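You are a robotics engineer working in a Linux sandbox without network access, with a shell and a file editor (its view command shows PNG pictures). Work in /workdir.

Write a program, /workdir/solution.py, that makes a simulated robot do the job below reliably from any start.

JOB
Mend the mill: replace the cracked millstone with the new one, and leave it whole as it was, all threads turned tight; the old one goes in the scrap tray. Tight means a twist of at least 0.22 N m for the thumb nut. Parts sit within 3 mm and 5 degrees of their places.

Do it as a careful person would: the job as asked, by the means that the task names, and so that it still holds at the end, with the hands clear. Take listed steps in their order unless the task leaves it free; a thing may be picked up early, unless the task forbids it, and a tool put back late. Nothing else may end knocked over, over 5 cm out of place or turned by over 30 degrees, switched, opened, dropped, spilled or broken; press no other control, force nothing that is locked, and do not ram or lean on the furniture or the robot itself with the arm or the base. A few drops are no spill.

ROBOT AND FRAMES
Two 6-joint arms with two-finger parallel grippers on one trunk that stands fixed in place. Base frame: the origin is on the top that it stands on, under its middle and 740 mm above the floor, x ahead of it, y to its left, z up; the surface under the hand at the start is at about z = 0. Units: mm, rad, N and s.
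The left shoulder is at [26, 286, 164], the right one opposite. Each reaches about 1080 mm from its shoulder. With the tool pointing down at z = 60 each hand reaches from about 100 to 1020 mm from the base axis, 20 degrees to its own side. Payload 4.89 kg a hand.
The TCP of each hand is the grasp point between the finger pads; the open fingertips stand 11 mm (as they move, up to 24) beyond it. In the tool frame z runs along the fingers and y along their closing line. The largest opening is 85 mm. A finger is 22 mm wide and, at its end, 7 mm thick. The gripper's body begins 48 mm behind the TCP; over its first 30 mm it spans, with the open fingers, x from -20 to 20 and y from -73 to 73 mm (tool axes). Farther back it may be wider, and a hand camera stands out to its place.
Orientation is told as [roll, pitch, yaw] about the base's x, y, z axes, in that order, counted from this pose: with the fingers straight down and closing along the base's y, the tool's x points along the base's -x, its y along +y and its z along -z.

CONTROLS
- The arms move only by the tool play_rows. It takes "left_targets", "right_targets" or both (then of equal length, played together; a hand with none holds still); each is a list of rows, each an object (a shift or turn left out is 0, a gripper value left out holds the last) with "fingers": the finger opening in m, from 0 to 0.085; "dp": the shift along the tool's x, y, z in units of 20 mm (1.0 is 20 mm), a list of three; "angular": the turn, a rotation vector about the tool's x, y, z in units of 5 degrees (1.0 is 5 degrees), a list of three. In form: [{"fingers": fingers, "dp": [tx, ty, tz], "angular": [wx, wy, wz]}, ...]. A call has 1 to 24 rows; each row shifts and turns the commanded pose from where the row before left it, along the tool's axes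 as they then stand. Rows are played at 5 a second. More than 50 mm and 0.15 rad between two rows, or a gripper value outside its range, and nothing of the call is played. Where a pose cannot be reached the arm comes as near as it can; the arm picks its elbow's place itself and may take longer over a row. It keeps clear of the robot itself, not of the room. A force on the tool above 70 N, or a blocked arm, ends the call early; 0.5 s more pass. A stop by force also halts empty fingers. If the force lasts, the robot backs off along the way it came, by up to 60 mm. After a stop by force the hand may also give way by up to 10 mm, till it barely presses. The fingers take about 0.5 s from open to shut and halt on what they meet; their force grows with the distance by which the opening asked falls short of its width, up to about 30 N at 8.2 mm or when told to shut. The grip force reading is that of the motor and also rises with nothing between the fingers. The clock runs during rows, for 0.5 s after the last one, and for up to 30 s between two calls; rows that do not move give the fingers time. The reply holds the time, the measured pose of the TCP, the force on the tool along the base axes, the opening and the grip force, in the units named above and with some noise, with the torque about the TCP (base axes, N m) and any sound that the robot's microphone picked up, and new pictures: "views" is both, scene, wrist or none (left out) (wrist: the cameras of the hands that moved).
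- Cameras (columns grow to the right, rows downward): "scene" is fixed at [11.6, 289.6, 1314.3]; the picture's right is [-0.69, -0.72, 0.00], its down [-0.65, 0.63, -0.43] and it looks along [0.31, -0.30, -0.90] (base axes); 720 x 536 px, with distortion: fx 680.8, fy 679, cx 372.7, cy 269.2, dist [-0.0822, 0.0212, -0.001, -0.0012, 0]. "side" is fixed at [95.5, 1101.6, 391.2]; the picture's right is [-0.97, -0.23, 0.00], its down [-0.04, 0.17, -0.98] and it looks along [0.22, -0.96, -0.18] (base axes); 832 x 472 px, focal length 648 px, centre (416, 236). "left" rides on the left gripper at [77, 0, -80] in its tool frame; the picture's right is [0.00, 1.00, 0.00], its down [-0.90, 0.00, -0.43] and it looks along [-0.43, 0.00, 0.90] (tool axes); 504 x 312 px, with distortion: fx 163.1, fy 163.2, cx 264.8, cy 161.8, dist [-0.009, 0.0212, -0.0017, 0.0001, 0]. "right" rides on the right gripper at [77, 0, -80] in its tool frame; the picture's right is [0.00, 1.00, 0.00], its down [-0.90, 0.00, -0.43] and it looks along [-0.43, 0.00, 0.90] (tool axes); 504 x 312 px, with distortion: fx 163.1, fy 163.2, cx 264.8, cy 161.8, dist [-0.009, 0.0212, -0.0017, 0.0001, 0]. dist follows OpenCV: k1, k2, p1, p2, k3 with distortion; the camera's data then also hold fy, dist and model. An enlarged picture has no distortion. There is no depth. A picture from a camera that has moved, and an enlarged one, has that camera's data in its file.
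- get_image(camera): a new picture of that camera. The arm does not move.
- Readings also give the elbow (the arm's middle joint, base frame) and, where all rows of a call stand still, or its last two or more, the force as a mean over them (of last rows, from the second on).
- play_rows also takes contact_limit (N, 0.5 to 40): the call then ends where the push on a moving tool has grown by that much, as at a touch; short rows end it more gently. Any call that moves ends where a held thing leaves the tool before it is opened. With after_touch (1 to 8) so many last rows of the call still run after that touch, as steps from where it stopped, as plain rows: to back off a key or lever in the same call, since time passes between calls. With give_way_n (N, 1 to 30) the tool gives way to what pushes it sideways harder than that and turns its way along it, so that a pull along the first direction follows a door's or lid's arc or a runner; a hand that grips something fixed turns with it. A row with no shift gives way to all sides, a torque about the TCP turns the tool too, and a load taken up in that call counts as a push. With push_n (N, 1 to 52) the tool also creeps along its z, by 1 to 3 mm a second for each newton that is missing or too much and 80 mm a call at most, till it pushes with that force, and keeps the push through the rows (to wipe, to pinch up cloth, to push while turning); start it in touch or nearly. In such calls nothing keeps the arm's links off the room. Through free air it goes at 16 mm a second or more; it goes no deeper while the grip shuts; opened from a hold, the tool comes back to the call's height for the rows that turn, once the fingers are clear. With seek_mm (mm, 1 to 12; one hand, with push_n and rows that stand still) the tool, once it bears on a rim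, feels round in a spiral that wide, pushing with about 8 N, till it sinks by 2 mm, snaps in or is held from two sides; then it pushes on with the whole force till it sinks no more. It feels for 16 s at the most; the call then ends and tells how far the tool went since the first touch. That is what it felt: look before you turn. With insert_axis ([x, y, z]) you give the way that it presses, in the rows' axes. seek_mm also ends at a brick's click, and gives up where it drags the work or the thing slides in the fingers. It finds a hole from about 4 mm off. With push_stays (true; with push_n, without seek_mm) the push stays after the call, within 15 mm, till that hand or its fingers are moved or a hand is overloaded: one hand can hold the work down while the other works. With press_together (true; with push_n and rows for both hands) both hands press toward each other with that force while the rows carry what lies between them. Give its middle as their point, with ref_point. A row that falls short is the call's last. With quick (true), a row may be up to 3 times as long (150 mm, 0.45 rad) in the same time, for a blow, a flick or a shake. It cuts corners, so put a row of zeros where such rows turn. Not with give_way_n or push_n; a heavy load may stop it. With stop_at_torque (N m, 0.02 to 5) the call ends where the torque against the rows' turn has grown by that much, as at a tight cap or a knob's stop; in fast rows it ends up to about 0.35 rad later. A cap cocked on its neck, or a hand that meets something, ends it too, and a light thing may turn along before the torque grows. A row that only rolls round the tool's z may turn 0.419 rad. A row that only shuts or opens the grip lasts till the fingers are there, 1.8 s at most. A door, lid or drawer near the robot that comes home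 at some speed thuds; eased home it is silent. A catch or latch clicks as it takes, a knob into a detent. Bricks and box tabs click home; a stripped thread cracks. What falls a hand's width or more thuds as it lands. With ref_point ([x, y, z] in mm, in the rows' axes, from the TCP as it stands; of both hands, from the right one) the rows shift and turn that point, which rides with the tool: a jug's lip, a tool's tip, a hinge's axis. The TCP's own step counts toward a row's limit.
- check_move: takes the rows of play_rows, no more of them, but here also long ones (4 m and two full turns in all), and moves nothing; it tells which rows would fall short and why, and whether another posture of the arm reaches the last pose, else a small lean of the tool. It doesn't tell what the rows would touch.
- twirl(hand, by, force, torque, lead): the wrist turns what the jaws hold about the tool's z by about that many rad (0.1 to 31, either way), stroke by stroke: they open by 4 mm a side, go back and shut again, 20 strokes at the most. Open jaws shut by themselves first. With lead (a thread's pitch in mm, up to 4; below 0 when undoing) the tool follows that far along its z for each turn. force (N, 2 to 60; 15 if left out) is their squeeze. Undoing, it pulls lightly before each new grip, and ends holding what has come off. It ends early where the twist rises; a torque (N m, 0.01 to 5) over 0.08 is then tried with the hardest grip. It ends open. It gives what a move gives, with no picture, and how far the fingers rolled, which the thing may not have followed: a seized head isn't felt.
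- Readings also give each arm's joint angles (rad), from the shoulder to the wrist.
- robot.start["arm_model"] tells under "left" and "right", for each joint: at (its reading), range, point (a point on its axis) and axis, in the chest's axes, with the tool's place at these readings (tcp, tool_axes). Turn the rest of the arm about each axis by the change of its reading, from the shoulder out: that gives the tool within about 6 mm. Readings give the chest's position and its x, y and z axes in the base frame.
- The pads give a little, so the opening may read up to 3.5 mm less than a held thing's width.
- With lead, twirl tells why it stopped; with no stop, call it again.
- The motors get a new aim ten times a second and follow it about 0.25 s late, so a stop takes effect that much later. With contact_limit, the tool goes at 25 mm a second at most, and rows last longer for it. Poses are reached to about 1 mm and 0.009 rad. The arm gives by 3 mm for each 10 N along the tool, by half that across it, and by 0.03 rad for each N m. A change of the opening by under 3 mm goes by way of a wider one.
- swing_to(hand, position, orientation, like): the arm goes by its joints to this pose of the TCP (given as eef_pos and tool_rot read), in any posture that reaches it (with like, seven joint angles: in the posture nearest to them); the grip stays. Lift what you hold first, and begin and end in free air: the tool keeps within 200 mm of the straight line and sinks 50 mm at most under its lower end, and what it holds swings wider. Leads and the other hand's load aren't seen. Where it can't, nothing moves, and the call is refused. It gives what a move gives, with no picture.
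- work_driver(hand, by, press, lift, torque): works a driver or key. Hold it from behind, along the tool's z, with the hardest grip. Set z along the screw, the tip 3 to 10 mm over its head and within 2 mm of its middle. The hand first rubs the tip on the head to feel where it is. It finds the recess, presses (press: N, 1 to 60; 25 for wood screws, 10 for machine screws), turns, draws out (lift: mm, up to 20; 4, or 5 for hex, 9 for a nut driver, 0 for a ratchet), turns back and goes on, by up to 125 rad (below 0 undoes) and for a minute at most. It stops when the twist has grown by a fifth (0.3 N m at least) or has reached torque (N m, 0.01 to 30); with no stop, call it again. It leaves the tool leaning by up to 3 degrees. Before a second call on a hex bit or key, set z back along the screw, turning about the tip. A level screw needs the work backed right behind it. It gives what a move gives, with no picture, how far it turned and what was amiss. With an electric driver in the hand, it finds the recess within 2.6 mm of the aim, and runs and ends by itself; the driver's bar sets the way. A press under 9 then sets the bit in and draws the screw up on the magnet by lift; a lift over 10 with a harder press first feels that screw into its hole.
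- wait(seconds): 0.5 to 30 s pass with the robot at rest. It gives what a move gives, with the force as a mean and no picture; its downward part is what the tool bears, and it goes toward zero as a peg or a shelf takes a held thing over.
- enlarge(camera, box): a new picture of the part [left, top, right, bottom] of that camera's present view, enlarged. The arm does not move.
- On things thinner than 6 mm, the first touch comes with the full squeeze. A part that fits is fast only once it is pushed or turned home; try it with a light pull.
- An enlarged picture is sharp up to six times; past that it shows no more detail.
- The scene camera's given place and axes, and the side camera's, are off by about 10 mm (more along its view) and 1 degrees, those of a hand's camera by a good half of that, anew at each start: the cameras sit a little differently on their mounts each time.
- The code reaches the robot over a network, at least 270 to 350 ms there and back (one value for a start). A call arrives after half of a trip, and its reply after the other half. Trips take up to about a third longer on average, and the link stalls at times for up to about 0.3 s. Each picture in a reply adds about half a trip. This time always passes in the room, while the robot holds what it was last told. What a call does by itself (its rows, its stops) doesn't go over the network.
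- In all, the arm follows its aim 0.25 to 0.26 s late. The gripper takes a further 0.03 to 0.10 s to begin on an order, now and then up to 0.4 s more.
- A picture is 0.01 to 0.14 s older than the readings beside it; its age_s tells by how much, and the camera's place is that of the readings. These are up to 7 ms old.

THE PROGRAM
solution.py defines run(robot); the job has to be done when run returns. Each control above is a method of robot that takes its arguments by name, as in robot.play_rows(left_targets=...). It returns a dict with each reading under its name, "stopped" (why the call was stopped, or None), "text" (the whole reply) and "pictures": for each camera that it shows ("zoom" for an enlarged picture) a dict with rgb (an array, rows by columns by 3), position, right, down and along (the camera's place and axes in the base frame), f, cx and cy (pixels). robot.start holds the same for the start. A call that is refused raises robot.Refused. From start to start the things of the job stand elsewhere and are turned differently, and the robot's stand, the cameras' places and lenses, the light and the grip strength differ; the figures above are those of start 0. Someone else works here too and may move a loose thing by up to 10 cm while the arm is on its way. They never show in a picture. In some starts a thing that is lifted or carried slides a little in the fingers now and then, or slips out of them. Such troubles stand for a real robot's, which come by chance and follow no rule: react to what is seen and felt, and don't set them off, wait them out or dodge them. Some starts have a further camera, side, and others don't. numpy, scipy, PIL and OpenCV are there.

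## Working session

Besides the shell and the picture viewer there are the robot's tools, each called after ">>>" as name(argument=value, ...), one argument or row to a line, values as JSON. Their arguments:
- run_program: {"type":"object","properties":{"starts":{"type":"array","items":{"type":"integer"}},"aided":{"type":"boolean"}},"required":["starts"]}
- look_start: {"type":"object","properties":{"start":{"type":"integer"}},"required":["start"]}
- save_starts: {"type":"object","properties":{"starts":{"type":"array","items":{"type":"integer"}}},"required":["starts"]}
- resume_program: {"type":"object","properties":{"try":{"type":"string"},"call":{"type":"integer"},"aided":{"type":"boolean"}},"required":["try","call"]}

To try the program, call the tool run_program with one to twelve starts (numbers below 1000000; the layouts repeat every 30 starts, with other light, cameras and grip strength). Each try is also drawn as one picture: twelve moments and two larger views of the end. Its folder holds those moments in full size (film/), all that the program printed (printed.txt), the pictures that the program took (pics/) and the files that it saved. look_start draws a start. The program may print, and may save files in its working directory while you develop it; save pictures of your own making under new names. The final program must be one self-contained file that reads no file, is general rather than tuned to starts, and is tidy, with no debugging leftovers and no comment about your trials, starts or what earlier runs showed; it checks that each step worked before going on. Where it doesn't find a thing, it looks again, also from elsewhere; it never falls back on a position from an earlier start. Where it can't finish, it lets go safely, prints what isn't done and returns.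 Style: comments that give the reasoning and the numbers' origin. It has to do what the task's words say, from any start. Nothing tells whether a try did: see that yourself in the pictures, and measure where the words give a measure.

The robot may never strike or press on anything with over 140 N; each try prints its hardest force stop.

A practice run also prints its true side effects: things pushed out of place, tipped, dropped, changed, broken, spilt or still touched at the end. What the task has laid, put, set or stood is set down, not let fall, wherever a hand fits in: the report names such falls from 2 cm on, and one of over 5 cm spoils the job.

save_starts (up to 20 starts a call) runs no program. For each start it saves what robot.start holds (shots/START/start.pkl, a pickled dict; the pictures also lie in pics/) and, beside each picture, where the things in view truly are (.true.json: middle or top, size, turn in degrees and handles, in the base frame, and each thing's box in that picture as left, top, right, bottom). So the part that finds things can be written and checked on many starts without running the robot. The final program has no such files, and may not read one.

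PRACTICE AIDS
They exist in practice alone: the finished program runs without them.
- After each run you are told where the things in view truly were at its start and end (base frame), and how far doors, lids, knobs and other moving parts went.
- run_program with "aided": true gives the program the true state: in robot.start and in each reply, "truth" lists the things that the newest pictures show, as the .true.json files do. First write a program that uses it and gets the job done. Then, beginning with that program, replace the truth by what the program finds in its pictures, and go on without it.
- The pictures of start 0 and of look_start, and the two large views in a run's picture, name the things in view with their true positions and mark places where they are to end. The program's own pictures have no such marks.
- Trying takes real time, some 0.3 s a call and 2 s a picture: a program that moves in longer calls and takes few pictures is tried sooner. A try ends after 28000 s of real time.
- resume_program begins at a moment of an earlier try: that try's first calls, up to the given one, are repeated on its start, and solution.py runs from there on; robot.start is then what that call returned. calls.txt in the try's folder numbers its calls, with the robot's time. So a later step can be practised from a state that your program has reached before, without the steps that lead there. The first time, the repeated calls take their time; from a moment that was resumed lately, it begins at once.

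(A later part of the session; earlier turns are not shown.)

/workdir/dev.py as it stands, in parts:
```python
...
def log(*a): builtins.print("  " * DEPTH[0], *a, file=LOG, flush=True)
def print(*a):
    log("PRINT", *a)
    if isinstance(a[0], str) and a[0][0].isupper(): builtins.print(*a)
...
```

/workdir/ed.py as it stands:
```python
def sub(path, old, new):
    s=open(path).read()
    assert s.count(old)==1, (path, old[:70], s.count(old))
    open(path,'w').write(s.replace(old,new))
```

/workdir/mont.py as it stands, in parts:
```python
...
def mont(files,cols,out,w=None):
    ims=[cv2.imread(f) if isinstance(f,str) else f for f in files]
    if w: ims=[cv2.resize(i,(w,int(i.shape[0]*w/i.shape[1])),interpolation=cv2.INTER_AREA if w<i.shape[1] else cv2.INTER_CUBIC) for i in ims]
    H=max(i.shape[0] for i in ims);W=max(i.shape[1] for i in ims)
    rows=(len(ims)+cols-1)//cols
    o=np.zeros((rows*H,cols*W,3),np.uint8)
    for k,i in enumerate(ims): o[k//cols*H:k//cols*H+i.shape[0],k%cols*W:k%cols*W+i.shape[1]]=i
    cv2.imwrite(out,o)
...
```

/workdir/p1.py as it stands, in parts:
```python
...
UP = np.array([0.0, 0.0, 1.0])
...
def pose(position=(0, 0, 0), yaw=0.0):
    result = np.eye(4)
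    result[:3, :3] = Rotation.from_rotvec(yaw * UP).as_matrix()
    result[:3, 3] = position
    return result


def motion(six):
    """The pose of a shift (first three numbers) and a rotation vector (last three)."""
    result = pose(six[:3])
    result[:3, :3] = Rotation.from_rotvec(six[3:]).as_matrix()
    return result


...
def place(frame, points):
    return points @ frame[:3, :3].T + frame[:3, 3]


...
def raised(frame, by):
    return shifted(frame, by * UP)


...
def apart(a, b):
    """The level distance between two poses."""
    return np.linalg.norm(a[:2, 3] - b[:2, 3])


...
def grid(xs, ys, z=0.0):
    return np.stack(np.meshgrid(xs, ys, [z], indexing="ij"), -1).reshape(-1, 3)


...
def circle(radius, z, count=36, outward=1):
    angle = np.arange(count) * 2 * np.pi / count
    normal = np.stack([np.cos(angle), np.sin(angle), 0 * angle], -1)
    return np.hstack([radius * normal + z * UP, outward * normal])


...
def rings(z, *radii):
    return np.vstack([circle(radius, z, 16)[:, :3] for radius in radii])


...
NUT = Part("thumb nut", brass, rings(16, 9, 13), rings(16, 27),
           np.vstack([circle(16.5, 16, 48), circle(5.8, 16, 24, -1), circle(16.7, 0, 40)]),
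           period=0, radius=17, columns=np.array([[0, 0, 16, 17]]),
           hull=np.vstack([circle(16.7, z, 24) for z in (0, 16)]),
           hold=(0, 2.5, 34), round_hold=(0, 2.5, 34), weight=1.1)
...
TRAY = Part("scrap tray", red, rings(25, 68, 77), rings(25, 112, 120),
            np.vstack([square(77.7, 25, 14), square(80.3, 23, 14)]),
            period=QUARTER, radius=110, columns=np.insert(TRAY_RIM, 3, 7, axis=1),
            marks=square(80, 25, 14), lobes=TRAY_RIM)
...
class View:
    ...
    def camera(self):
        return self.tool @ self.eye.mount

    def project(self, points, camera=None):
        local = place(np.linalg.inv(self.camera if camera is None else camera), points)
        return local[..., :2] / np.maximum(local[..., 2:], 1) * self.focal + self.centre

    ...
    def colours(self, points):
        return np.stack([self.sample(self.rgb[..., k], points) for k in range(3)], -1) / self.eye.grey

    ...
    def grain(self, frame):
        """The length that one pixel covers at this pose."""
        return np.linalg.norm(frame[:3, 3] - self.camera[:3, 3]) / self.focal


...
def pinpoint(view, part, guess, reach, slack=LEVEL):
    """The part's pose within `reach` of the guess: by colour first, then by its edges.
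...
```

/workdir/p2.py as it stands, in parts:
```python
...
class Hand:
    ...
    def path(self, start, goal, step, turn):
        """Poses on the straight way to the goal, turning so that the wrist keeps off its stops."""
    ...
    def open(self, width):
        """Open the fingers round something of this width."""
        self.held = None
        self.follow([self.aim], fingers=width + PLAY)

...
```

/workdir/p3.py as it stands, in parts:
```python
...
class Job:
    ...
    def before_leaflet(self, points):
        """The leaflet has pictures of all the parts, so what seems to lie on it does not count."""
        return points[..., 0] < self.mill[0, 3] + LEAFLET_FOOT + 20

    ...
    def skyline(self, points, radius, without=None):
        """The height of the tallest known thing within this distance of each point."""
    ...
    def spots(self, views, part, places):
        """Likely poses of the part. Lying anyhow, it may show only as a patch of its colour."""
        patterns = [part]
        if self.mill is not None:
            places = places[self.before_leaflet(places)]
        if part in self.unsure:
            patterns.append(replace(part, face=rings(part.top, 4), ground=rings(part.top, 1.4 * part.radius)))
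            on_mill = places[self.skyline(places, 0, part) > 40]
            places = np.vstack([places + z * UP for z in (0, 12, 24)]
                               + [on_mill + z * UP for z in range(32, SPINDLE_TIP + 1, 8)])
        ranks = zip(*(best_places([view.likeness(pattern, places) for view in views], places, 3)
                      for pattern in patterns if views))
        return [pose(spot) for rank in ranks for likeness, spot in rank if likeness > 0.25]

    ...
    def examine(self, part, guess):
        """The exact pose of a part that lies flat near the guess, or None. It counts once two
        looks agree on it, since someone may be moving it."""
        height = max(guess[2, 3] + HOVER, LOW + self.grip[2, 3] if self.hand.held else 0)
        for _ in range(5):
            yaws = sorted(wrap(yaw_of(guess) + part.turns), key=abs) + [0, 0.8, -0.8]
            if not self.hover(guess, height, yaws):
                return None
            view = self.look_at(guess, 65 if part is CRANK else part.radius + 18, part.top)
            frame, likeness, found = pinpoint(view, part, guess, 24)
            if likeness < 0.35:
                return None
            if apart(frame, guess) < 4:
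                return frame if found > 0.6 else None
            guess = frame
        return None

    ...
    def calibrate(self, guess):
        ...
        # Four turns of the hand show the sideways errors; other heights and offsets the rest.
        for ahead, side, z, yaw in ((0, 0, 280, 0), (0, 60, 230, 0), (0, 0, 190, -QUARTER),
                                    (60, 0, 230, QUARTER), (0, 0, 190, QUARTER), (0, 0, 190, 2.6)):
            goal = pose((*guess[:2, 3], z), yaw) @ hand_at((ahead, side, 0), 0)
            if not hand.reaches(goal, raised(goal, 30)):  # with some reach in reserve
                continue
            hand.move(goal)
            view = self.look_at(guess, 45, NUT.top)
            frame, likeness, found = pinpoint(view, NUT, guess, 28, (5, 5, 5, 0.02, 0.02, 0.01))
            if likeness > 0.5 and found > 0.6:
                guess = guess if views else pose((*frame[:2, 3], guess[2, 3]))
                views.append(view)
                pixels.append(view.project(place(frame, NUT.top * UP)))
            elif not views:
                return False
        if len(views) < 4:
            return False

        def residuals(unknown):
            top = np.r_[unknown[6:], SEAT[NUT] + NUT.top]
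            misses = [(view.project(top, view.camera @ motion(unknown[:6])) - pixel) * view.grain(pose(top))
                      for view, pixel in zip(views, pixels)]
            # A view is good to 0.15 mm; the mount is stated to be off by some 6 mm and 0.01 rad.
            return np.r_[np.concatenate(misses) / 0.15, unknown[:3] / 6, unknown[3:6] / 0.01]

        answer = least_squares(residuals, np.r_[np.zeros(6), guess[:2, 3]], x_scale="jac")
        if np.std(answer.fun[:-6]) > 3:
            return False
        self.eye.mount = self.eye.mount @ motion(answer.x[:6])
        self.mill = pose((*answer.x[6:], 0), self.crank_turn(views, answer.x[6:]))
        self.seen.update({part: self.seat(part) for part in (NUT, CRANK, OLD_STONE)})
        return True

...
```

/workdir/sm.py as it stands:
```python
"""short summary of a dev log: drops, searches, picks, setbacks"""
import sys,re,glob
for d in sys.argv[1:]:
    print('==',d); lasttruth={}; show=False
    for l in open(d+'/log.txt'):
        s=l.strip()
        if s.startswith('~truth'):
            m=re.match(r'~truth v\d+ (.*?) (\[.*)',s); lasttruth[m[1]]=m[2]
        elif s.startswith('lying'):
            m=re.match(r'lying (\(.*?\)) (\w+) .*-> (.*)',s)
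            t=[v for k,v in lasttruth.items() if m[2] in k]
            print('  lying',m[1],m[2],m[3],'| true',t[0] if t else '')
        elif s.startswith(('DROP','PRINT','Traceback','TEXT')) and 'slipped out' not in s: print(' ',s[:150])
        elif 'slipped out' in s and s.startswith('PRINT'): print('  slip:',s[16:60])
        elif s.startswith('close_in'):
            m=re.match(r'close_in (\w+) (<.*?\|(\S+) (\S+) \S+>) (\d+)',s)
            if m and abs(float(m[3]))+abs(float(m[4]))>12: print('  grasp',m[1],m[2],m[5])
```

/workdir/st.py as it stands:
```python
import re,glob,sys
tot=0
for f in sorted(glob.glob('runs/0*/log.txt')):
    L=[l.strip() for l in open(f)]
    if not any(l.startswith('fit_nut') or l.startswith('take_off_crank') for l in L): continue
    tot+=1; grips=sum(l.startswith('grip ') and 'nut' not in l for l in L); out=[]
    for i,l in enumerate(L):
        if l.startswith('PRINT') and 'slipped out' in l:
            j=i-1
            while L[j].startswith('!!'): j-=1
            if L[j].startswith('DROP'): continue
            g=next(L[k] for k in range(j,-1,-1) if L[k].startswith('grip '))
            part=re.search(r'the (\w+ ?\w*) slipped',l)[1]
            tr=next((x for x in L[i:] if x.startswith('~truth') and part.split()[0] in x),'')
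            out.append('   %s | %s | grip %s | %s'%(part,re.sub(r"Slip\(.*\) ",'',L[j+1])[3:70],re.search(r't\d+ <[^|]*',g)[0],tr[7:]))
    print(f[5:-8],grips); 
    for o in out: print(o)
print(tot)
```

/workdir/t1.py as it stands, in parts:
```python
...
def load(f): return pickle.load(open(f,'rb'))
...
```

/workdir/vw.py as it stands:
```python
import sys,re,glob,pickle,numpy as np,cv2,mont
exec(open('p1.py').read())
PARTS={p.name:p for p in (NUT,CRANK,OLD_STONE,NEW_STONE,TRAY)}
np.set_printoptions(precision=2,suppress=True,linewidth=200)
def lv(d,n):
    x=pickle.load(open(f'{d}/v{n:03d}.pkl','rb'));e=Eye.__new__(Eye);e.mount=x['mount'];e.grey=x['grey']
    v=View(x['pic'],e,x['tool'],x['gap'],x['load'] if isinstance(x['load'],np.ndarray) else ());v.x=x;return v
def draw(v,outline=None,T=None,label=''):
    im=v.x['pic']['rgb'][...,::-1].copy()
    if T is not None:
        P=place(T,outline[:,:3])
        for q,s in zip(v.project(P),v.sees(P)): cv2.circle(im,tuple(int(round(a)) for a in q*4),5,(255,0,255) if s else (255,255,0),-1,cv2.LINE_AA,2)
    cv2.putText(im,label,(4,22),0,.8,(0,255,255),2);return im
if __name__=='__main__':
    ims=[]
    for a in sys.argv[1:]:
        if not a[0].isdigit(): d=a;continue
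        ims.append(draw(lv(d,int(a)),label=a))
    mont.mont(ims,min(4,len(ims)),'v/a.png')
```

```bash
cd /workdir && python3 vw.py runs/029_start30 12 14 15 16 runs/029_start47 11 37 42 45; python3 st.py 2>&1 | tail -30
```

```text
028_start33 5
   cracked millstone | locate t225 <312.1 -136.2 278.6|-0.1 -0.1 0.4> F[-1.  0.  0.] g0.0 | grip t211 <321.2 39.5 109.4 | v14 cracked millstone [342.0, -118.0, 25.0] -79.0 0 [0.0, 50.0]
028_start34 4
028_start35 7
   new millstone | slide_on t276 <303.4 -23.9 187.1|0.1 0.3 -5.8> F[1. 1. 0.] g0.0 | grip t272 <237.8 88.5 64.9 | v19 new millstone [324.0, 255.0, 44.0] -101.0 25 [-5.0, 93.0]
   new millstone | feel t521 <324.3 -61.4 174.1|0.8 -1.0 0.1> F[-1.  0. -0.] g0.1 | grip t507 <308.5 255.0 80.7 | v48 new millstone [320.0, -60.0, 71.0] -93.0 0 [46.0, 96.0]
   new millstone | slide_on t574 <321.6 -60.5 182.4|0.0 -0.3 -5.5> F[ 0. -0.  0.] g0.2 | grip t569 <319.8 -60.2 111.1 | v54 new millstone [321.0, -60.0, 71.0] -94.0 0 [46.0, 96.0]
028_start36 4
028_start37 5
   new millstone | slide_on t257 <323.1 0.0 185.4|0.4 0.3 -6.2> F[ 0. -1. -1.] g0.0 | grip t252 <131.9 42.4 63.4 | v17 new millstone [235.0, 13.0, 54.0] -116.0 45 [-11.0, 120.0]
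028_start38 4
   thumb nut | slide_on t345 <216.2 -10.0 94.3|-0.3 0.0 -0.2> F[ 0.  0. -1.] g0.0 | grip t342 <165.4 -11.5 26.6 | v22 thumb nut [164.0, -35.0, 8.0] 141.0 0 [0.0, 16.0]
   thumb nut | slide_on t437 <185.2 -76.0 92.3|0.0 0.1 17.3> F[-1.  0. -0.] g0.0 | grip t434 <149.7 -94.3 24.7 | v34 thumb nut [148.0, -91.0, 8.0] 138.0 0 [0.0, 16.0]
028_start39 4
029_start30 2
   cracked millstone | locate t223 <354.9 -149.4 148.9|0.4 -0.1 -4.1> F[-1. -0. -0.] g0.0 | grip t216 <372.2 -10.5 110.1 | v12 cracked millstone [390.0, -295.0, 29.0] 94.0 180 [4.0, 54.0]
029_start40 4
   thumb nut | set_down t142 <228.1 -10.5 98.2|0.1 0.0 16.4> F[-0.  0. -1.] g23.2 | grip t128 <370.7 -9.7 128.8 | v9 thumb nut [234.0, -14.0, 8.0] -168.0 0 [0.0, 16.0]
029_start41 4
029_start42 4
029_start43 4
029_start44 5
   new millstone | slide_on t262 <368.0 169.5 131.4|0.2 0.1 14.0> F[0. 0. 0.] g0.1 | grip t259 <388.6 225.5 63.3 | v17 new millstone [387.0, 219.0, 25.0] 112.0 0 [0.0, 50.0]
029_start45 4
029_start46 4
029_start47 6
029_start48 4
029_start49 4
029_start50 4
65
```

View /workdir/v/a.png

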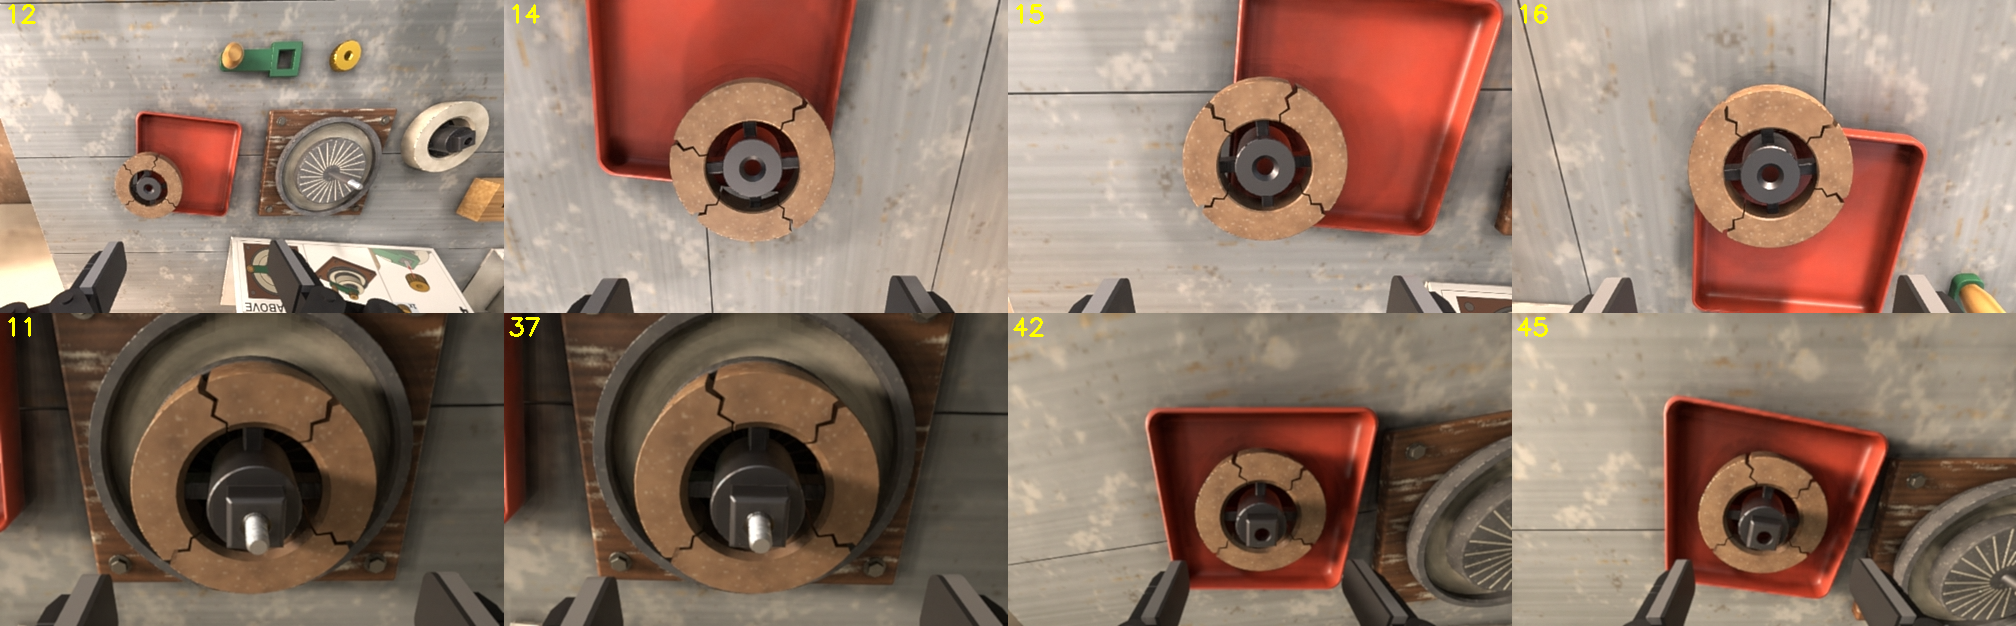

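```bash
cd /workdir && cat > t12.py <<'EOF'
from vw import *
d='runs/029_start30'
ims=[]
for n in (14,15,16,19):
    v=lv(d,n)
    T=pose((390,-295,54),np.radians(94))
    # rectified on the plane z=54
    xs=np.arange(-60,60,0.25); P=place(T,grid(xs,xs))
    im=(v.colours(P)*v.eye.grey).reshape(len(xs),len(xs),3)
    im=(255*(im/255)**0.55).clip(0,255).astype(np.uint8)[...,::-1].copy()
    for r in (5.5,19,33,52): cv2.circle(im,(240,240),int(r*4),(255,0,255),1)
    c=place(np.linalg.inv(T),v.camera[:3,3]); print(n,c)
    ims.append(im)
cv2.imwrite('v/a.png',np.hstack(ims))
EOF
python3 t12.py; python3 st.py | grep -c "millstone |"; python3 st.py | grep "millstone |" | sed 's/.*| v[0-9]* //' | awk '{print $1,$(NF-2)}' | sort | uniq -c
```

```text
14 [ 72.6   -8.26 234.41]
15 [  1.54  72.98 234.81]
16 [-80.22   1.04 235.06]
19 [ 77.07  -7.35 234.86]
14
      4 cracked 0
      1 cracked 180
      1 cracked 7
      5 new 0
      1 new 25
      1 new 45
      1 new 53
```

View /workdir/v/a.png

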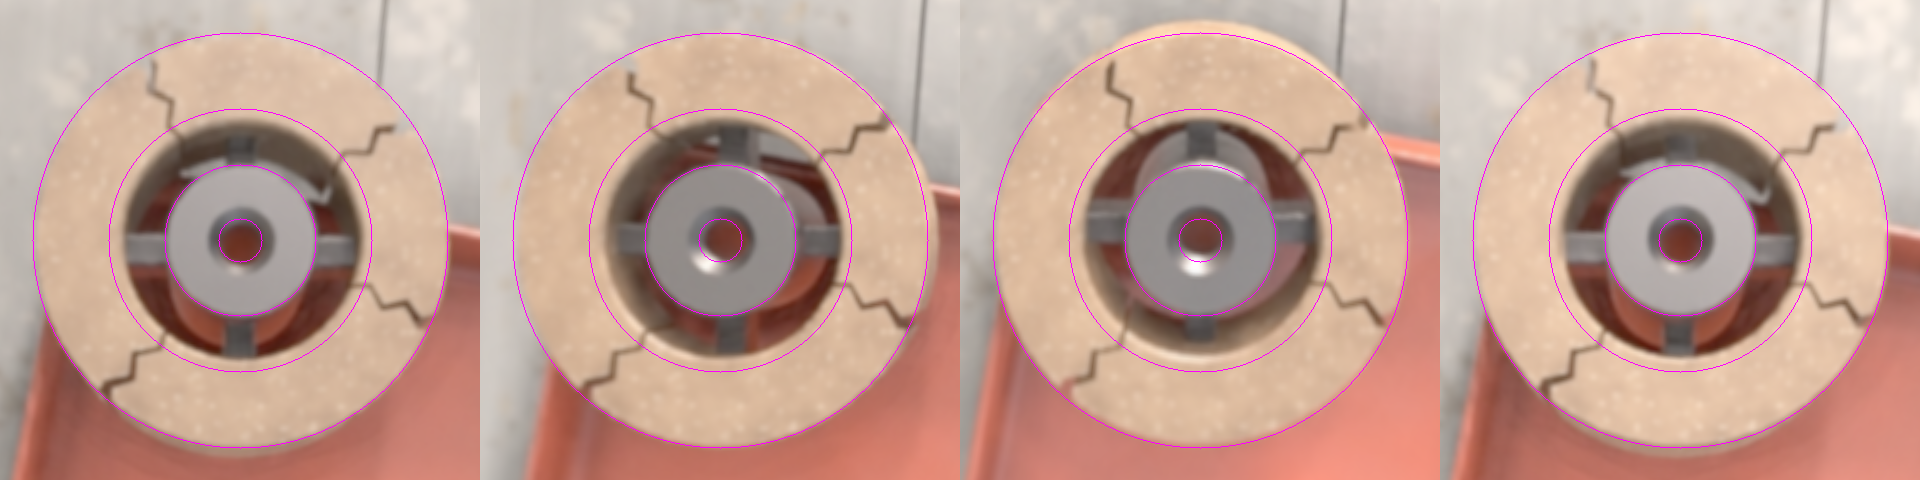

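```bash
cd /workdir && cat > t13.py <<'EOF'
import re,glob,pickle,numpy as np,collections
names={'nut':'thumb nut','crank':'mill crank','new':'new millstone','cracked':'cracked millstone','tray':'scrap tray'}
S=collections.defaultdict(list)
for d in sorted(glob.glob('runs/02[0-9]_start*')+glob.glob('runs/03*_start*')):
    for l in open(d+'/log.txt'):
        m=re.match(r'\s*pinpoint v(\d+) (\w+) <(\S+) (\S+) (\S+)\|.*> 24 .*-> \(<(\S+) (\S+) (\S+)\|y(\S+) t\d+> (\S+) (\S+)\)',l)
        if not m: continue
        try: T=[t for t in pickle.load(open(f'{d}/v{int(m[1]):03d}.pkl','rb'))['truth'] if t['name']==names[m[2]]]
        except Exception: continue
        g=np.array([float(m[k]) for k in (3,4,5)]);p=np.array([float(m[k]) for k in (6,7,8)]);yaw=np.radians(float(m[9]));lk,fo=float(m[10]),float(m[11])
        if np.linalg.norm((g-p)[:2])>=4 or lk<0.35: continue
        ok=False;err=99;tilt=-1
        if T:
            t=T[0];c=p[:2]+(36*np.array([np.cos(yaw),np.sin(yaw)]) if m[2]=='crank' else 0)
            err=np.linalg.norm(c-t['centre'][:2]);tilt=t['tilt']
            ok=err<(4 if m[2] in('tray','crank') else 2.5) and abs(t['foot_top_z'][0]-p[2])<4.5 and tilt<5
        S[m[2],bool(ok)].append((fo,lk,d[5:],m[1],round(float(err),1),tilt))
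for k in sorted(S):
    a=sorted(S[k]); print(k,len(a))
    print('   ',a[:7] if k[1] else a[-7:])
EOF
python3 t13.py
```

```text
Traceback (most recent call last):
  File "/workdir/t13.py", line 5, in <module>
    for l in open(d+'/log.txt'):
             ~~~~^^^^^^^^^^^^^^
FileNotFoundError: [Errno 2] No such file or directory: 'runs/020_start8/log.txt'
```

```bash
cd /workdir && sed -i "s/^    for l in open(d+'\/log.txt'):/    for l in (open(d+'\/log.txt') if glob.glob(d+'\/log.txt') else []):/" t13.py && python3 t13.py
```

```text
('cracked', False) 1
    [(0.36, 0.45, '029_start47', '23', 34.4, 0)]
('cracked', True) 92
    [(0.53, 0.62, '029_start47', '11', 1.8, 0), (0.68, 0.77, '028_start39', '14', 0.5, 0), (0.68, 0.79, '029_start45', '14', 0.1, 0), (0.7, 0.62, '026_start21', '11', 0.5, 0), (0.7, 0.67, '029_start30', '11', 0.9, 0), (0.71, 0.67, '029_start49', '11', 0.1, 0), (0.72, 0.61, '029_start47', '37', 0.7, 0)]
('crank', True) 34
    [(0.69, 0.96, '029_start47', '84', 0.6, 0), (0.72, 0.97, '029_start49', '22', 0.5, 0), (0.73, 0.95, '026_start18', '26', 0.3, 0), (0.78, 0.96, '028_start37', '25', 0.6, 0), (0.79, 0.97, '026_start24', '24', 1.8, 0), (0.79, 0.97, '029_start43', '20', 0.4, 0), (0.8, 0.86, '029_start41', '19', 0.1, 0)]
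('new', True) 90
    [(0.63, 1.08, '029_start45', '16', 0.8, 0), (0.66, 1.18, '028_start39', '20', 0.1, 0), (0.67, 1.12, '028_start29', '19', 0.3, 0), (0.67, 1.23, '029_start45', '18', 0.5, 0), (0.72, 1.0, '028_start34', '16', 0.3, 0), (0.72, 1.0, '028_start39', '18', 0.9, 0), (0.74, 1.14, '023_start9', '24', 0.8, 0)]
('nut', False) 8
    [(0.88, 0.99, '027_start25', '34', 99.0, -1), (0.9, 1.0, '026_start18', '34', 0.3, 180), (0.91, 0.99, '027_start25', '32', 0.5, 180), (0.93, 1.0, '027_start26', '28', 99.0, -1), (0.94, 1.0, '029_start40', '14', 2.7, 0), (0.95, 1.0, '026_start18', '75', 0.3, 180), (0.96, 1.0, '027_start26', '26', 1.7, 180)]
('nut', True) 49
    [(0.84, 1.0, '026_start18', '28', 0.1, 0), (0.84, 1.0, '028_start29', '22', 0.2, 0), (0.84, 1.0, '028_start34', '21', 0.7, 0), (0.85, 0.92, '026_start21', '32', 0.4, 0), (0.85, 0.99, '026_start18', '96', 0.7, 0), (0.85, 1.0, '026_start22', '14', 0.4, 0), (0.85, 1.0, '027_start25', '20', 0.4, 0)]
('tray', False) 3
    [(0.79, 1.0, '024_start4', '26', 4.4, 0), (0.81, 1.0, '023_start4', '12', 4.3, 0), (0.84, 1.0, '021_start4', '12', 4.1, 0)]
('tray', True) 99
    [(0.37, 1.0, '029_start47', '42', 0.9, 0), (0.47, 0.99, '029_start47', '74', 1.1, 0), (0.5, 1.0, '028_start33', '12', 1.9, 0), (0.51, 1.0, '029_start47', '58', 1.1, 0), (0.52, 1.0, '024_start4', '29', 2.1, 0), (0.52, 1.0, '029_start40', '18', 1.5, 0), (0.52, 1.0, '029_start46', '20', 1.4, 0)]
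```

```bash
cd /workdir && cat > t14.py <<'EOF'
import re,glob,collections
S=collections.defaultdict(list)
for d in sorted(glob.glob('runs/02[1-9]_start*')+glob.glob('runs/0[3-9]*_start*')):
    if not glob.glob(d+'/log.txt'): continue
    for l in open(d+'/log.txt'):
        m=re.match(r'\s*in_hand v(\d+) (\w+) .*> (\S+)\)',l)
        if m: S['hand '+m[2]].append((float(m[3]),d[5:],m[1]))
        m=re.match(r'\s*pinpoint v(\d+) nut <.*> 28 .*> (\S+) (\S+)\)',l)
        if m: S['cal found'].append((float(m[3]),float(m[2]),d[5:],m[1])); S['cal like'].append((float(m[2]),float(m[3]),d[5:],m[1]))
        m=re.match(r'\s*lying \(v(\d+).*?\) (\w+) .*> (\S+) (\S+)\)',l)
        if m and float(m[4])>0.3: S['lying '+m[2]].append((round(float(m[3])+float(m[4]),2),float(m[4]),d[5:],m[1]))
for k in sorted(S): a=sorted(S[k]); print(k,len(a),a[:9])
EOF
python3 t14.py
```

```text
cal found 282 [(0.36, 0.95, '026_start18', '5'), (0.38, 0.88, '029_start40', '7'), (0.38, 0.9, '029_start40', '4'), (0.42, 0.88, '026_start19', '4'), (0.7, 0.7, '029_start30', '4'), (0.76, 0.92, '021_start6', '5'), (0.81, 0.99, '026_start18', '3'), (0.82, 0.83, '028_start36', '4'), (0.83, 0.99, '023_start9', '5')]
cal like 282 [(0.63, 0.96, '028_start35', '7'), (0.7, 0.7, '029_start30', '4'), (0.71, 0.95, '029_start30', '7'), (0.74, 0.96, '028_start37', '7'), (0.76, 0.98, '026_start21', '7'), (0.77, 0.95, '029_start30', '6'), (0.78, 0.95, '028_start37', '4'), (0.79, 0.9, '029_start30', '5'), (0.79, 0.93, '024_start8', '4')]
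hand cracked 44 [(0.83, '029_start47', '72'), (0.84, '029_start47', '56'), (0.85, '024_start4', '27'), (0.85, '029_start47', '40'), (0.85, '029_start49', '13'), (0.86, '023_start9', '19'), (0.87, '028_start35', '14'), (0.88, '021_start4', '13'), (0.89, '023_start12', '17')]
hand crank 72 [(0.75, '023_start9', '41'), (0.79, '023_start9', '40'), (0.85, '028_start36', '20'), (0.85, '029_start48', '21'), (0.86, '029_start40', '16'), (0.86, '029_start40', '31'), (0.86, '029_start41', '20'), (0.88, '021_start6', '89'), (0.88, '026_start18', '27')]
hand new 45 [(0.84, '023_start9', '23'), (0.84, '029_start47', '82'), (0.85, '029_start49', '20'), (0.86, '026_start18', '21'), (0.89, '026_start18', '24'), (0.9, '029_start43', '18'), (0.91, '028_start38', '17'), (0.91, '029_start42', '17'), (0.91, '029_start50', '17')]
hand nut 95 [(0.95, '026_start21', '119'), (0.95, '026_start21', '139'), (0.95, '026_start21', '159'), (0.96, '024_start13', '22'), (0.96, '026_start21', '59'), (0.96, '029_start47', '87'), (0.96, '029_start49', '25'), (0.96, '029_start50', '22'), (0.97, '021_start6', '9')]
lying cracked 23 [(1.17, 0.39, '024_start4', '14'), (1.26, 0.73, '026_start19', '34'), (1.27, 0.73, '026_start19', '29'), (1.27, 0.89, '029_start30', '34'), (1.28, 0.74, '026_start19', '39'), (1.28, 0.88, '029_start30', '19'), (1.29, 0.51, '024_start4', '17'), (1.29, 0.75, '026_start19', '24'), (1.29, 0.89, '029_start30', '49')]
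lying crank 92 [(0.87, 0.34, '023_start4', '34'), (0.92, 0.44, '023_start8', '60'), (1.02, 0.6, '021_start8', '42'), (1.04, 0.65, '021_start8', '50'), (1.19, 0.75, '021_start4', '22'), (1.31, 0.8, '021_start6', '66'), (1.32, 0.73, '021_start8', '27'), (1.38, 0.79, '021_start4', '48'), (1.4, 0.77, '024_start12', '12')]
lying new 14 [(0.7, 0.41, '028_start35', '36'), (0.71, 0.53, '028_start35', '27'), (0.74, 0.38, '028_start35', '21'), (0.8, 0.5, '028_start35', '30'), (0.84, 0.46, '028_start35', '39'), (0.84, 0.58, '028_start35', '24'), (0.88, 0.57, '028_start35', '33'), (1.5, 0.69, '028_start35', '44'), (1.58, 0.76, '028_start37', '19')]
lying nut 75 [(0.75, 0.42, '026_start18', '115'), (0.79, 0.44, '026_start24', '147'), (0.84, 0.46, '026_start24', '46'), (0.84, 0.47, '026_start24', '153'), (0.85, 0.47, '026_start24', '137'), (0.85, 0.47, '026_start24', '156'), (0.85, 0.47, '026_start24', '62'), (0.85, 0.48, '026_start24', '56'), (0.86, 0.46, '026_start24', '49')]
```

```bash
cd /workdir && cat > t15.py <<'EOF'
from vw import *
ims=[]
for d,n in (('026_start18',5),('029_start40',7),('029_start40',4),('026_start19',4)):
    d='runs/'+d
    l=[l for l in open(d+'/log.txt') if 'pinpoint v%d '%n in l][0]; print(l.strip())
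    g=[float(x) for x in re.search(r'<(\S+) (\S+) (\S+)\|',l).groups()]
    v=lv(d,n); f,lk,fo=pinpoint(v,NUT,pose(g),28,(5,5,5,.02,.02,.01)); print(f[:3,3],lk,fo)
    ims.append(draw(v,NUT.outline,f,str(n)))
mont.mont(ims,4,'v/a.png')
EOF
python3 t15.py; grep "pinpoint v[2-7] " runs/029_start40/log.txt
```

```text
pinpoint v5 nut <314.9 40.1 96.0|y0 t0> 28 (5 5 5)  -> (<321.0 38.2 104.3|y0 t0> 0.95 0.36)
[320.97  38.17 104.94] 0.9482942613825744 0.3611111111111111
pinpoint v7 nut <360.1 -12.1 96.0|y0 t0> 28 (5 5 5)  -> (<371.0 -6.4 92.2|y0 t0> 0.88 0.38)
[371.04  -6.38  92.17] 0.8755760661779686 0.3950617283950617
pinpoint v4 nut <360.1 -12.1 96.0|y0 t0> 28 (5 5 5)  -> (<369.3 -12.6 91.9|y0 t1> 0.90 0.38)
[369.36 -12.74  91.69] 0.9040721850822463 0.35365853658536583
pinpoint v4 nut <311.6 47.2 96.0|y0 t0> 28 (5 5 5)  -> (<328.4 37.7 92.8|y-0 t1> 0.88 0.42)
[328.46  37.79  92.95] 0.873319933952018 0.42168674698795183
   pinpoint v2 nut <365.0 -15.0 96.0|y0 t0> 28 (5 5 5)  -> (<360.1 -12.1 116.2|y-0 t1> 0.99 0.92) 
   pinpoint v3 nut <360.1 -12.1 96.0|y0 t0> 28 (5 5 5)  -> (<361.6 -11.8 111.4|y0 t2> 0.98 0.90) 
   pinpoint v4 nut <360.1 -12.1 96.0|y0 t0> 28 (5 5 5)  -> (<369.3 -12.6 91.9|y0 t1> 0.90 0.38) 
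   pinpoint v5 nut <360.1 -12.1 96.0|y0 t0> 28 (5 5 5)  -> (<372.4 -18.0 115.3|y-0 t0> 0.98 0.85) 
   pinpoint v6 nut <360.1 -12.1 96.0|y0 t0> 28 (5 5 5)  -> (<373.1 -17.9 109.9|y0 t1> 0.96 0.90) 
   pinpoint v7 nut <360.1 -12.1 96.0|y0 t0> 28 (5 5 5)  -> (<371.0 -6.4 92.2|y0 t0> 0.88 0.38) 
```

View /workdir/v/a.png

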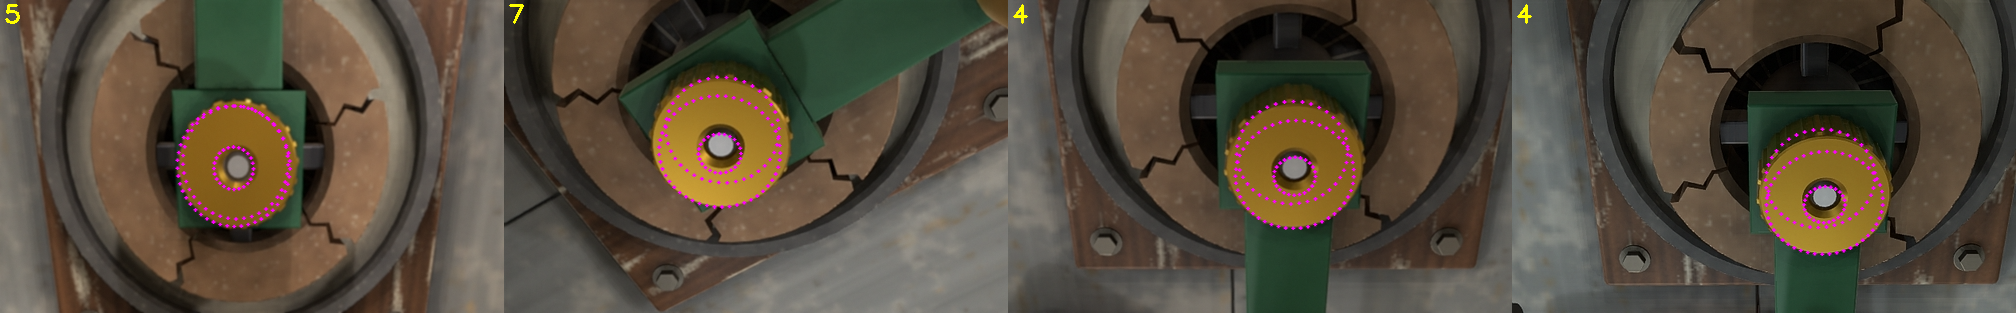

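```bash
cd /workdir && cat > t16.py <<'EOF'
"""offline calibration on saved views: old (one height) against new (three heights)"""
from vw import *
import os,time
seen=set()
for d in sorted(glob.glob('runs/02[1-9]_start*')+glob.glob('runs/0[3-9]*_start*'))[::-1]:
    s=d.split('start')[1]
    if s in seen or not os.path.exists(d+'/log.txt'): continue
    L=[l for l in open(d+'/log.txt') if re.search(r'pinpoint v\d+ nut <.*> 28',l)][:6]
    if len(L)<6: continue
    seen.add(s)
    R=[]
    for l in L:
        n=int(re.search(r'v(\d+)',l)[1]); g=[float(x) for x in re.search(r'<(\S+) (\S+) (\S+)\|',l).groups()]
        v=lv(d,n); R.append((v,[pinpoint(v,NUT,raised(pose(g),z),28,(5,5,5,.02,.02,.01)) for z in (-18,0,18)]))
    true=[t['centre'] for t in v.x['truth'] if t['name']=='thumb nut'][0]
    true=np.array([round((true[0]-20.5)/50)*50+20.5,round((true[1]-40)/50)*50+40])
    out=[]
    for mode in (0,1):
        use=[(v,max(r,key=lambda x:x[2]) if mode else r[1]) for v,r in R]
        fs=[round(r[2],2) for v,r in use]
        use=[(v,v.project(place(r[0],16*UP))) for v,r in use if r[2]>.6]
        def res(u):
            top=np.r_[u[6:],112]
            return np.r_[np.concatenate([(v.project(top,v.camera@motion(u[:6]))-p)*v.grain(pose(top)) for v,p in use])/.15,u[:3]/6,u[3:6]/.01]
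        a=least_squares(res,np.r_[np.zeros(6),g[:2]],x_scale='jac')
        out.append('n%d min%.2f err%s mount%s sd%.1f'%(len(use),min(fs),(a.x[6:]-true).round(1),a.x[:3].round(0),np.std(a.fun[:-6])))
    print(s,' || '.join(out),flush=True)
EOF
timeout 560 python3 t16.py
```

```text
50 n6 min0.90 err[-0.1 -0. ] mount[ 5.  1. -5.] sd0.6 || n6 min0.90 err[-0.1 -0. ] mount[ 5.  1. -5.] sd0.6
49 n6 min0.82 err[0.1 0.2] mount[-1. -1.  9.] sd0.5 || n6 min0.83 err[0.1 0.1] mount[-1. -2.  9.] sd0.7
48 n6 min0.87 err[ 0. -0.] mount[-0.  3. -6.] sd0.9 || n6 min0.87 err[ 0. -0.] mount[-0.  3. -6.] sd0.9
47 n6 min0.86 err[0.1 0.6] mount[-9. -0.  1.] sd2.5 || n6 min0.88 err[0.1 0.6] mount[-9. -0.  1.] sd2.4
46 n6 min0.85 err[-0.1  0.1] mount[4. 2. 8.] sd0.3 || n6 min0.87 err[-0.1  0.1] mount[4. 1. 8.] sd0.4
45 n6 min0.83 err[-0.2 -0.3] mount[-5.  7.  0.] sd1.2 || n6 min0.86 err[-0.2 -0.3] mount[-5.  7.  0.] sd1.1
44 n6 min0.88 err[-0.   0.1] mount[ 3.  1. -2.] sd1.0 || n6 min0.88 err[-0.   0.1] mount[ 3.  1. -2.] sd1.0
43 n6 min0.88 err[0.1 0.3] mount[-4. -5.  3.] sd0.8 || n6 min0.91 err[0.2 0.3] mount[-4. -5.  3.] sd0.5
42 n6 min0.89 err[-0.1  0.1] mount[-0. -3.  1.] sd1.0 || n6 min0.89 err[-0.1  0.1] mount[-0. -3.  1.] sd1.0
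41 n6 min0.83 err[-0.1  0.1] mount[  1.  -1. -14.] sd1.0 || n6 min0.83 err[-0.1  0.2] mount[  1.  -0. -13.] sd0.6
40 n4 min0.35 err[-0.   0.2] mount[ 3. -1. 15.] sd0.3 || n6 min0.86 err[ 0.1 -0. ] mount[ 3. -0. 14.] sd1.4
30 n6 min0.71 err[-0.2  0.2] mount[ -1.   7. -13.] sd0.6 || n6 min0.89 err[-0.  -0.2] mount[ -0.   6. -13.] sd0.6
39 n6 min0.90 err[-0.  -0.2] mount[-6. -4.  6.] sd0.9 || n6 min0.90 err[-0.  -0.2] mount[-6. -4.  6.] sd0.9
38 n6 min0.85 err[-0.1  0. ] mount[-3.  0.  4.] sd0.6 || n6 min0.86 err[-0.1  0. ] mount[-3.  0.  4.] sd0.6
37 n6 min0.86 err[-0. -0.] mount[-6.  8. -3.] sd1.4 || n6 min0.89 err[-0. -0.] mount[-6.  8. -3.] sd1.4
36 n6 min0.84 err[ 0.3 -0.1] mount[ -1.   1. -15.] sd1.0 || n6 min0.89 err[ 0.2 -0.1] mount[ -1.   1. -15.] sd0.9
35 n6 min0.88 err[0.1 0. ] mount[ 8.  1. -3.] sd1.9 || n6 min0.88 err[0.1 0. ] mount[ 8.  1. -3.] sd1.9
34 n6 min0.90 err[0.1 0.1] mount[-0. -5.  3.] sd0.9 || n6 min0.91 err[0.1 0.1] mount[-0. -5.  3.] sd0.9
33 n6 min0.82 err[-0.1 -0. ] mount[4. 2. 4.] sd1.8 || n6 min0.85 err[-0. -0.] mount[4. 2. 4.] sd1.7
32 n6 min0.92 err[ 0.1 -0.3] mount[ 2. -4. -5.] sd0.7 || n6 min0.92 err[ 0.1 -0.3] mount[ 2. -4. -5.] sd0.7
31 n6 min0.86 err[ 0.  -0.1] mount[ 5.  2. 10.] sd1.2 || n6 min0.88 err[ 0.  -0.1] mount[ 5.  2. 10.] sd1.2
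29 n6 min0.88 err[ 0.  -0.3] mount[ 5. -1.  4.] sd0.6 || n6 min0.88 err[ 0.  -0.3] mount[ 5. -1.  4.] sd0.6
28 n6 min0.86 err[0.1 0.1] mount[-8.  7.  1.] sd0.9 || n6 min0.89 err[0.1 0.1] mount[-8.  7.  1.] sd0.9
27 n6 min0.89 err[-0.  -0.1] mount[-0. -4.  1.] sd0.7 || n6 min0.89 err[-0.  -0.1] mount[-0. -4.  1.] sd0.7
26 n6 min0.89 err[-0.1 -0. ] mount[ 6.  4. -4.] sd1.4 || n6 min0.89 err[-0.1  0.1] mount[ 5.  3. -4.] sd1.5
25 n6 min0.89 err[-0.   0.2] mount[ 1. -3. -5.] sd1.6 || n6 min0.89 err[-0.   0.2] mount[ 1. -3. -5.] sd1.6
24 n6 min0.82 err[-0.2 -0. ] mount[-4.  3.  1.] sd1.3 || n6 min0.83 err[-0.2 -0. ] mount[-4.  3.  1.] sd1.3
22 n6 min0.90 err[0.1 0.1] mount[-1. -2. -2.] sd1.3 || n6 min0.90 err[0.1 0.1] mount[-1. -2. -2.] sd1.3
21 n6 min0.90 err[0.1 0.1] mount[-0. -3. -7.] sd1.1 || n6 min0.91 err[0.1 0.3] mount[-1. -4. -7.] sd1.3
19 n5 min0.42 err[0.5 0.1] mount[-6.  1. 12.] sd0.7 || n6 min0.88 err[ 0.3 -0.2] mount[-4.  1. 12.] sd1.0
18 n5 min0.36 err[-0.  -0.2] mount[-1. -3. 12.] sd0.5 || n6 min0.86 err[-0.  -0.2] mount[-1. -3. 11.] sd1.0
15 n6 min0.85 err[0.  0.3] mount[-1.  4. -2.] sd1.2 || n6 min0.88 err[0.  0.3] mount[-1.  4. -2.] sd1.2
8 n6 min0.88 err[0.1 0. ] mount[ 5.  1. -1.] sd0.2 || n6 min0.89 err[0.1 0. ] mount[ 5.  1. -1.] sd0.2
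5 n6 min0.86 err[-0.1  0.1] mount[4. 1. 8.] sd1.2 || n6 min0.89 err[-0.1  0.2] mount[4. 1. 8.] sd1.1
4 n6 min0.89 err[0. 0.] mount[ 2. -1. -4.] sd0.3 || n6 min0.89 err[0. 0.] mount[ 2. -1. -4.] sd0.2
14 n6 min0.88 err[-0.  0.] mount[ 3. -6. -2.] sd0.8 || n6 min0.88 err[-0.  0.] mount[ 3. -6. -2.] sd0.9
13 n6 min0.81 err[0.1 0.1] mount[ 1. -2.  9.] sd0.9 || n6 min0.87 err[0.1 0.1] mount[ 1. -2.  9.] sd0.7
12 n6 min0.88 err[-0.  -0.3] mount[ 9. -9.  9.] sd0.6 || n6 min0.88 err[-0.  -0.2] mount[ 9. -9.  9.] sd0.5
9 n6 min0.83 err[0.1 0.2] mount[-6.  1.  3.] sd1.1 || n6 min0.85 err[0.1 0.2] mount[-6.  1.  3.] sd1.1
6 n6 min0.76 err[0.1 0.2] mount[-7.  3. -5.] sd0.5 || n6 min0.76 err[ 0.1 -0.1] mount[-6.  3. -5.] sd0.5
```

```bash
cd /workdir && python3 - <<'EOF'
from ed import sub
sub('p3.py','''            frame, likeness, found = pinpoint(view, NUT, guess, 28, (5, 5, 5, 0.02, 0.02, 0.01))
''','''            # The camera may sit some 15 mm off along its view, so the nut is tried at three sizes.
            frame, likeness, found = max((pinpoint(view, NUT, raised(guess, by), 28, (5, 5, 5, 0.02, 0.02, 0.01))
                                          for by in (-18, 0, 18)), key=lambda result: result[2])
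''')
sub('p3.py','''        if np.std(answer.fun[:-6]) > 3:
''','''        if np.std(answer.fun[:-6]) > 6:
''')
sub('p3.py','''            if apart(frame, guess) < 4:
                return frame if found > 0.6 else None
''','''            if apart(frame, guess) < 4:  # a stone at the wrong height shows a third of its outline
                return frame if found > 0.48 or part is TRAY else None
''')
sub('p3.py','''        patterns = [part]
        if self.mill is not None:
            places = places[self.before_leaflet(places)]
        if part in self.unsure:
            patterns.append(replace(part, face=rings(part.top, 4), ground=rings(part.top, 1.4 * part.radius)))
            on_mill = places[self.skyline(places, 0, part) > 40]
''','''        patterns, places = [part], places[self.before_leaflet(places)]
        covered = self.skyline(places, 0, part) > 40
        on_mill, places = places[covered], places[~covered]
        if part in self.unsure:
            patterns.append(replace(part, face=rings(part.top, 4), ground=rings(part.top, 1.4 * part.radius)))
''')
EOF
grep -n "true \[.* 1[0-9][0-9] \[" <(for d in runs/02[1-9]*; do [ -f $d/log.txt ] && python3 sm.py $d | sed "s|^|$d |"; done) | grep -v " nut \| crank " | cut -c1-160
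```

```text
316:runs/026_start19   lying (v14 v15 v16) cracked (<299.6 -313.1 31.2|y-69 t29> 0.56 0.78) | true [300.0, -314.0, 30.0] 83.0 151 [-17.0, 78.0]
319:runs/026_start19   lying (v19 v20 v21) cracked (<299.7 -313.1 30.5|y13 t29> 0.56 0.75) | true [300.0, -314.0, 30.0] 83.0 151 [-17.0, 78.0]
321:runs/026_start19   lying (v24 v25 v26) cracked (<299.6 -313.3 30.7|y-167 t29> 0.54 0.75) | true [300.0, -314.0, 30.0] 83.0 151 [-17.0, 78.0]
324:runs/026_start19   lying (v29 v30 v31) cracked (<299.7 -313.4 30.6|y-168 t29> 0.54 0.73) | true [300.0, -314.0, 30.0] 83.0 151 [-17.0, 78.0]
326:runs/026_start19   lying (v34 v35 v36) cracked (<299.6 -313.1 30.4|y-73 t29> 0.53 0.73) | true [300.0, -314.0, 30.0] 83.0 151 [-17.0, 78.0]
329:runs/026_start19   lying (v39 v40 v41) cracked (<299.7 -313.2 30.4|y110 t29> 0.54 0.74) | true [300.0, -314.0, 30.0] 83.0 151 [-17.0, 78.0]
332:runs/026_start19   lying (v44 v45 v46) cracked (<299.7 -313.1 30.5|y111 t29> 0.54 0.76) | true [300.0, -314.0, 30.0] 83.0 151 [-17.0, 78.0]
580:runs/029_start30   lying (v14 v15 v16) cracked (<389.9 -295.0 27.3|y61 t6> 0.41 0.95) | true [390.0, -295.0, 29.0] 94.0 180 [4.0, 54.0]
582:runs/029_start30   lying (v19 v20 v21) cracked (<390.9 -296.9 25.5|y-134 t10> 0.40 0.88) | true [390.0, -295.0, 29.0] 94.0 180 [4.0, 54.0]
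584:runs/029_start30   lying (v24 v25 v26) cracked (<389.5 -295.2 27.1|y57 t6> 0.41 0.93) | true [390.0, -295.0, 29.0] 94.0 180 [4.0, 54.0]
586:runs/029_start30   lying (v29 v30 v31) cracked (<392.0 -306.7 28.1|y-86 t7> 0.46 0.94) | true [392.0, -307.0, 29.0] 93.0 180 [4.0, 54.0]
588:runs/029_start30   lying (v34 v35 v36) cracked (<392.1 -307.0 28.0|y-68 t6> 0.38 0.89) | true [392.0, -307.0, 29.0] 93.0 180 [4.0, 54.0]
590:runs/029_start30   lying (v39 v40 v41) cracked (<392.1 -306.7 27.2|y-174 t5> 0.40 0.94) | true [392.0, -307.0, 29.0] 93.0 180 [4.0, 54.0]
592:runs/029_start30   lying (v44 v45 v46) cracked (<390.0 -305.2 27.5|y4 t7> 0.46 0.93) | true [390.0, -305.0, 29.0] 93.0 180 [4.0, 54.0]
594:runs/029_start30   lying (v49 v50 v51) cracked (<392.4 -305.8 24.8|y-45 t11> 0.40 0.89) | true [390.0, -305.0, 29.0] 93.0 180 [4.0, 54.0]
596:runs/029_start30   lying (v54 v55 v56) cracked (<393.4 -305.9 24.8|y-45 t11> 0.41 0.90) | true [391.0, -305.0, 29.0] 93.0 180 [4.0, 54.0]
```

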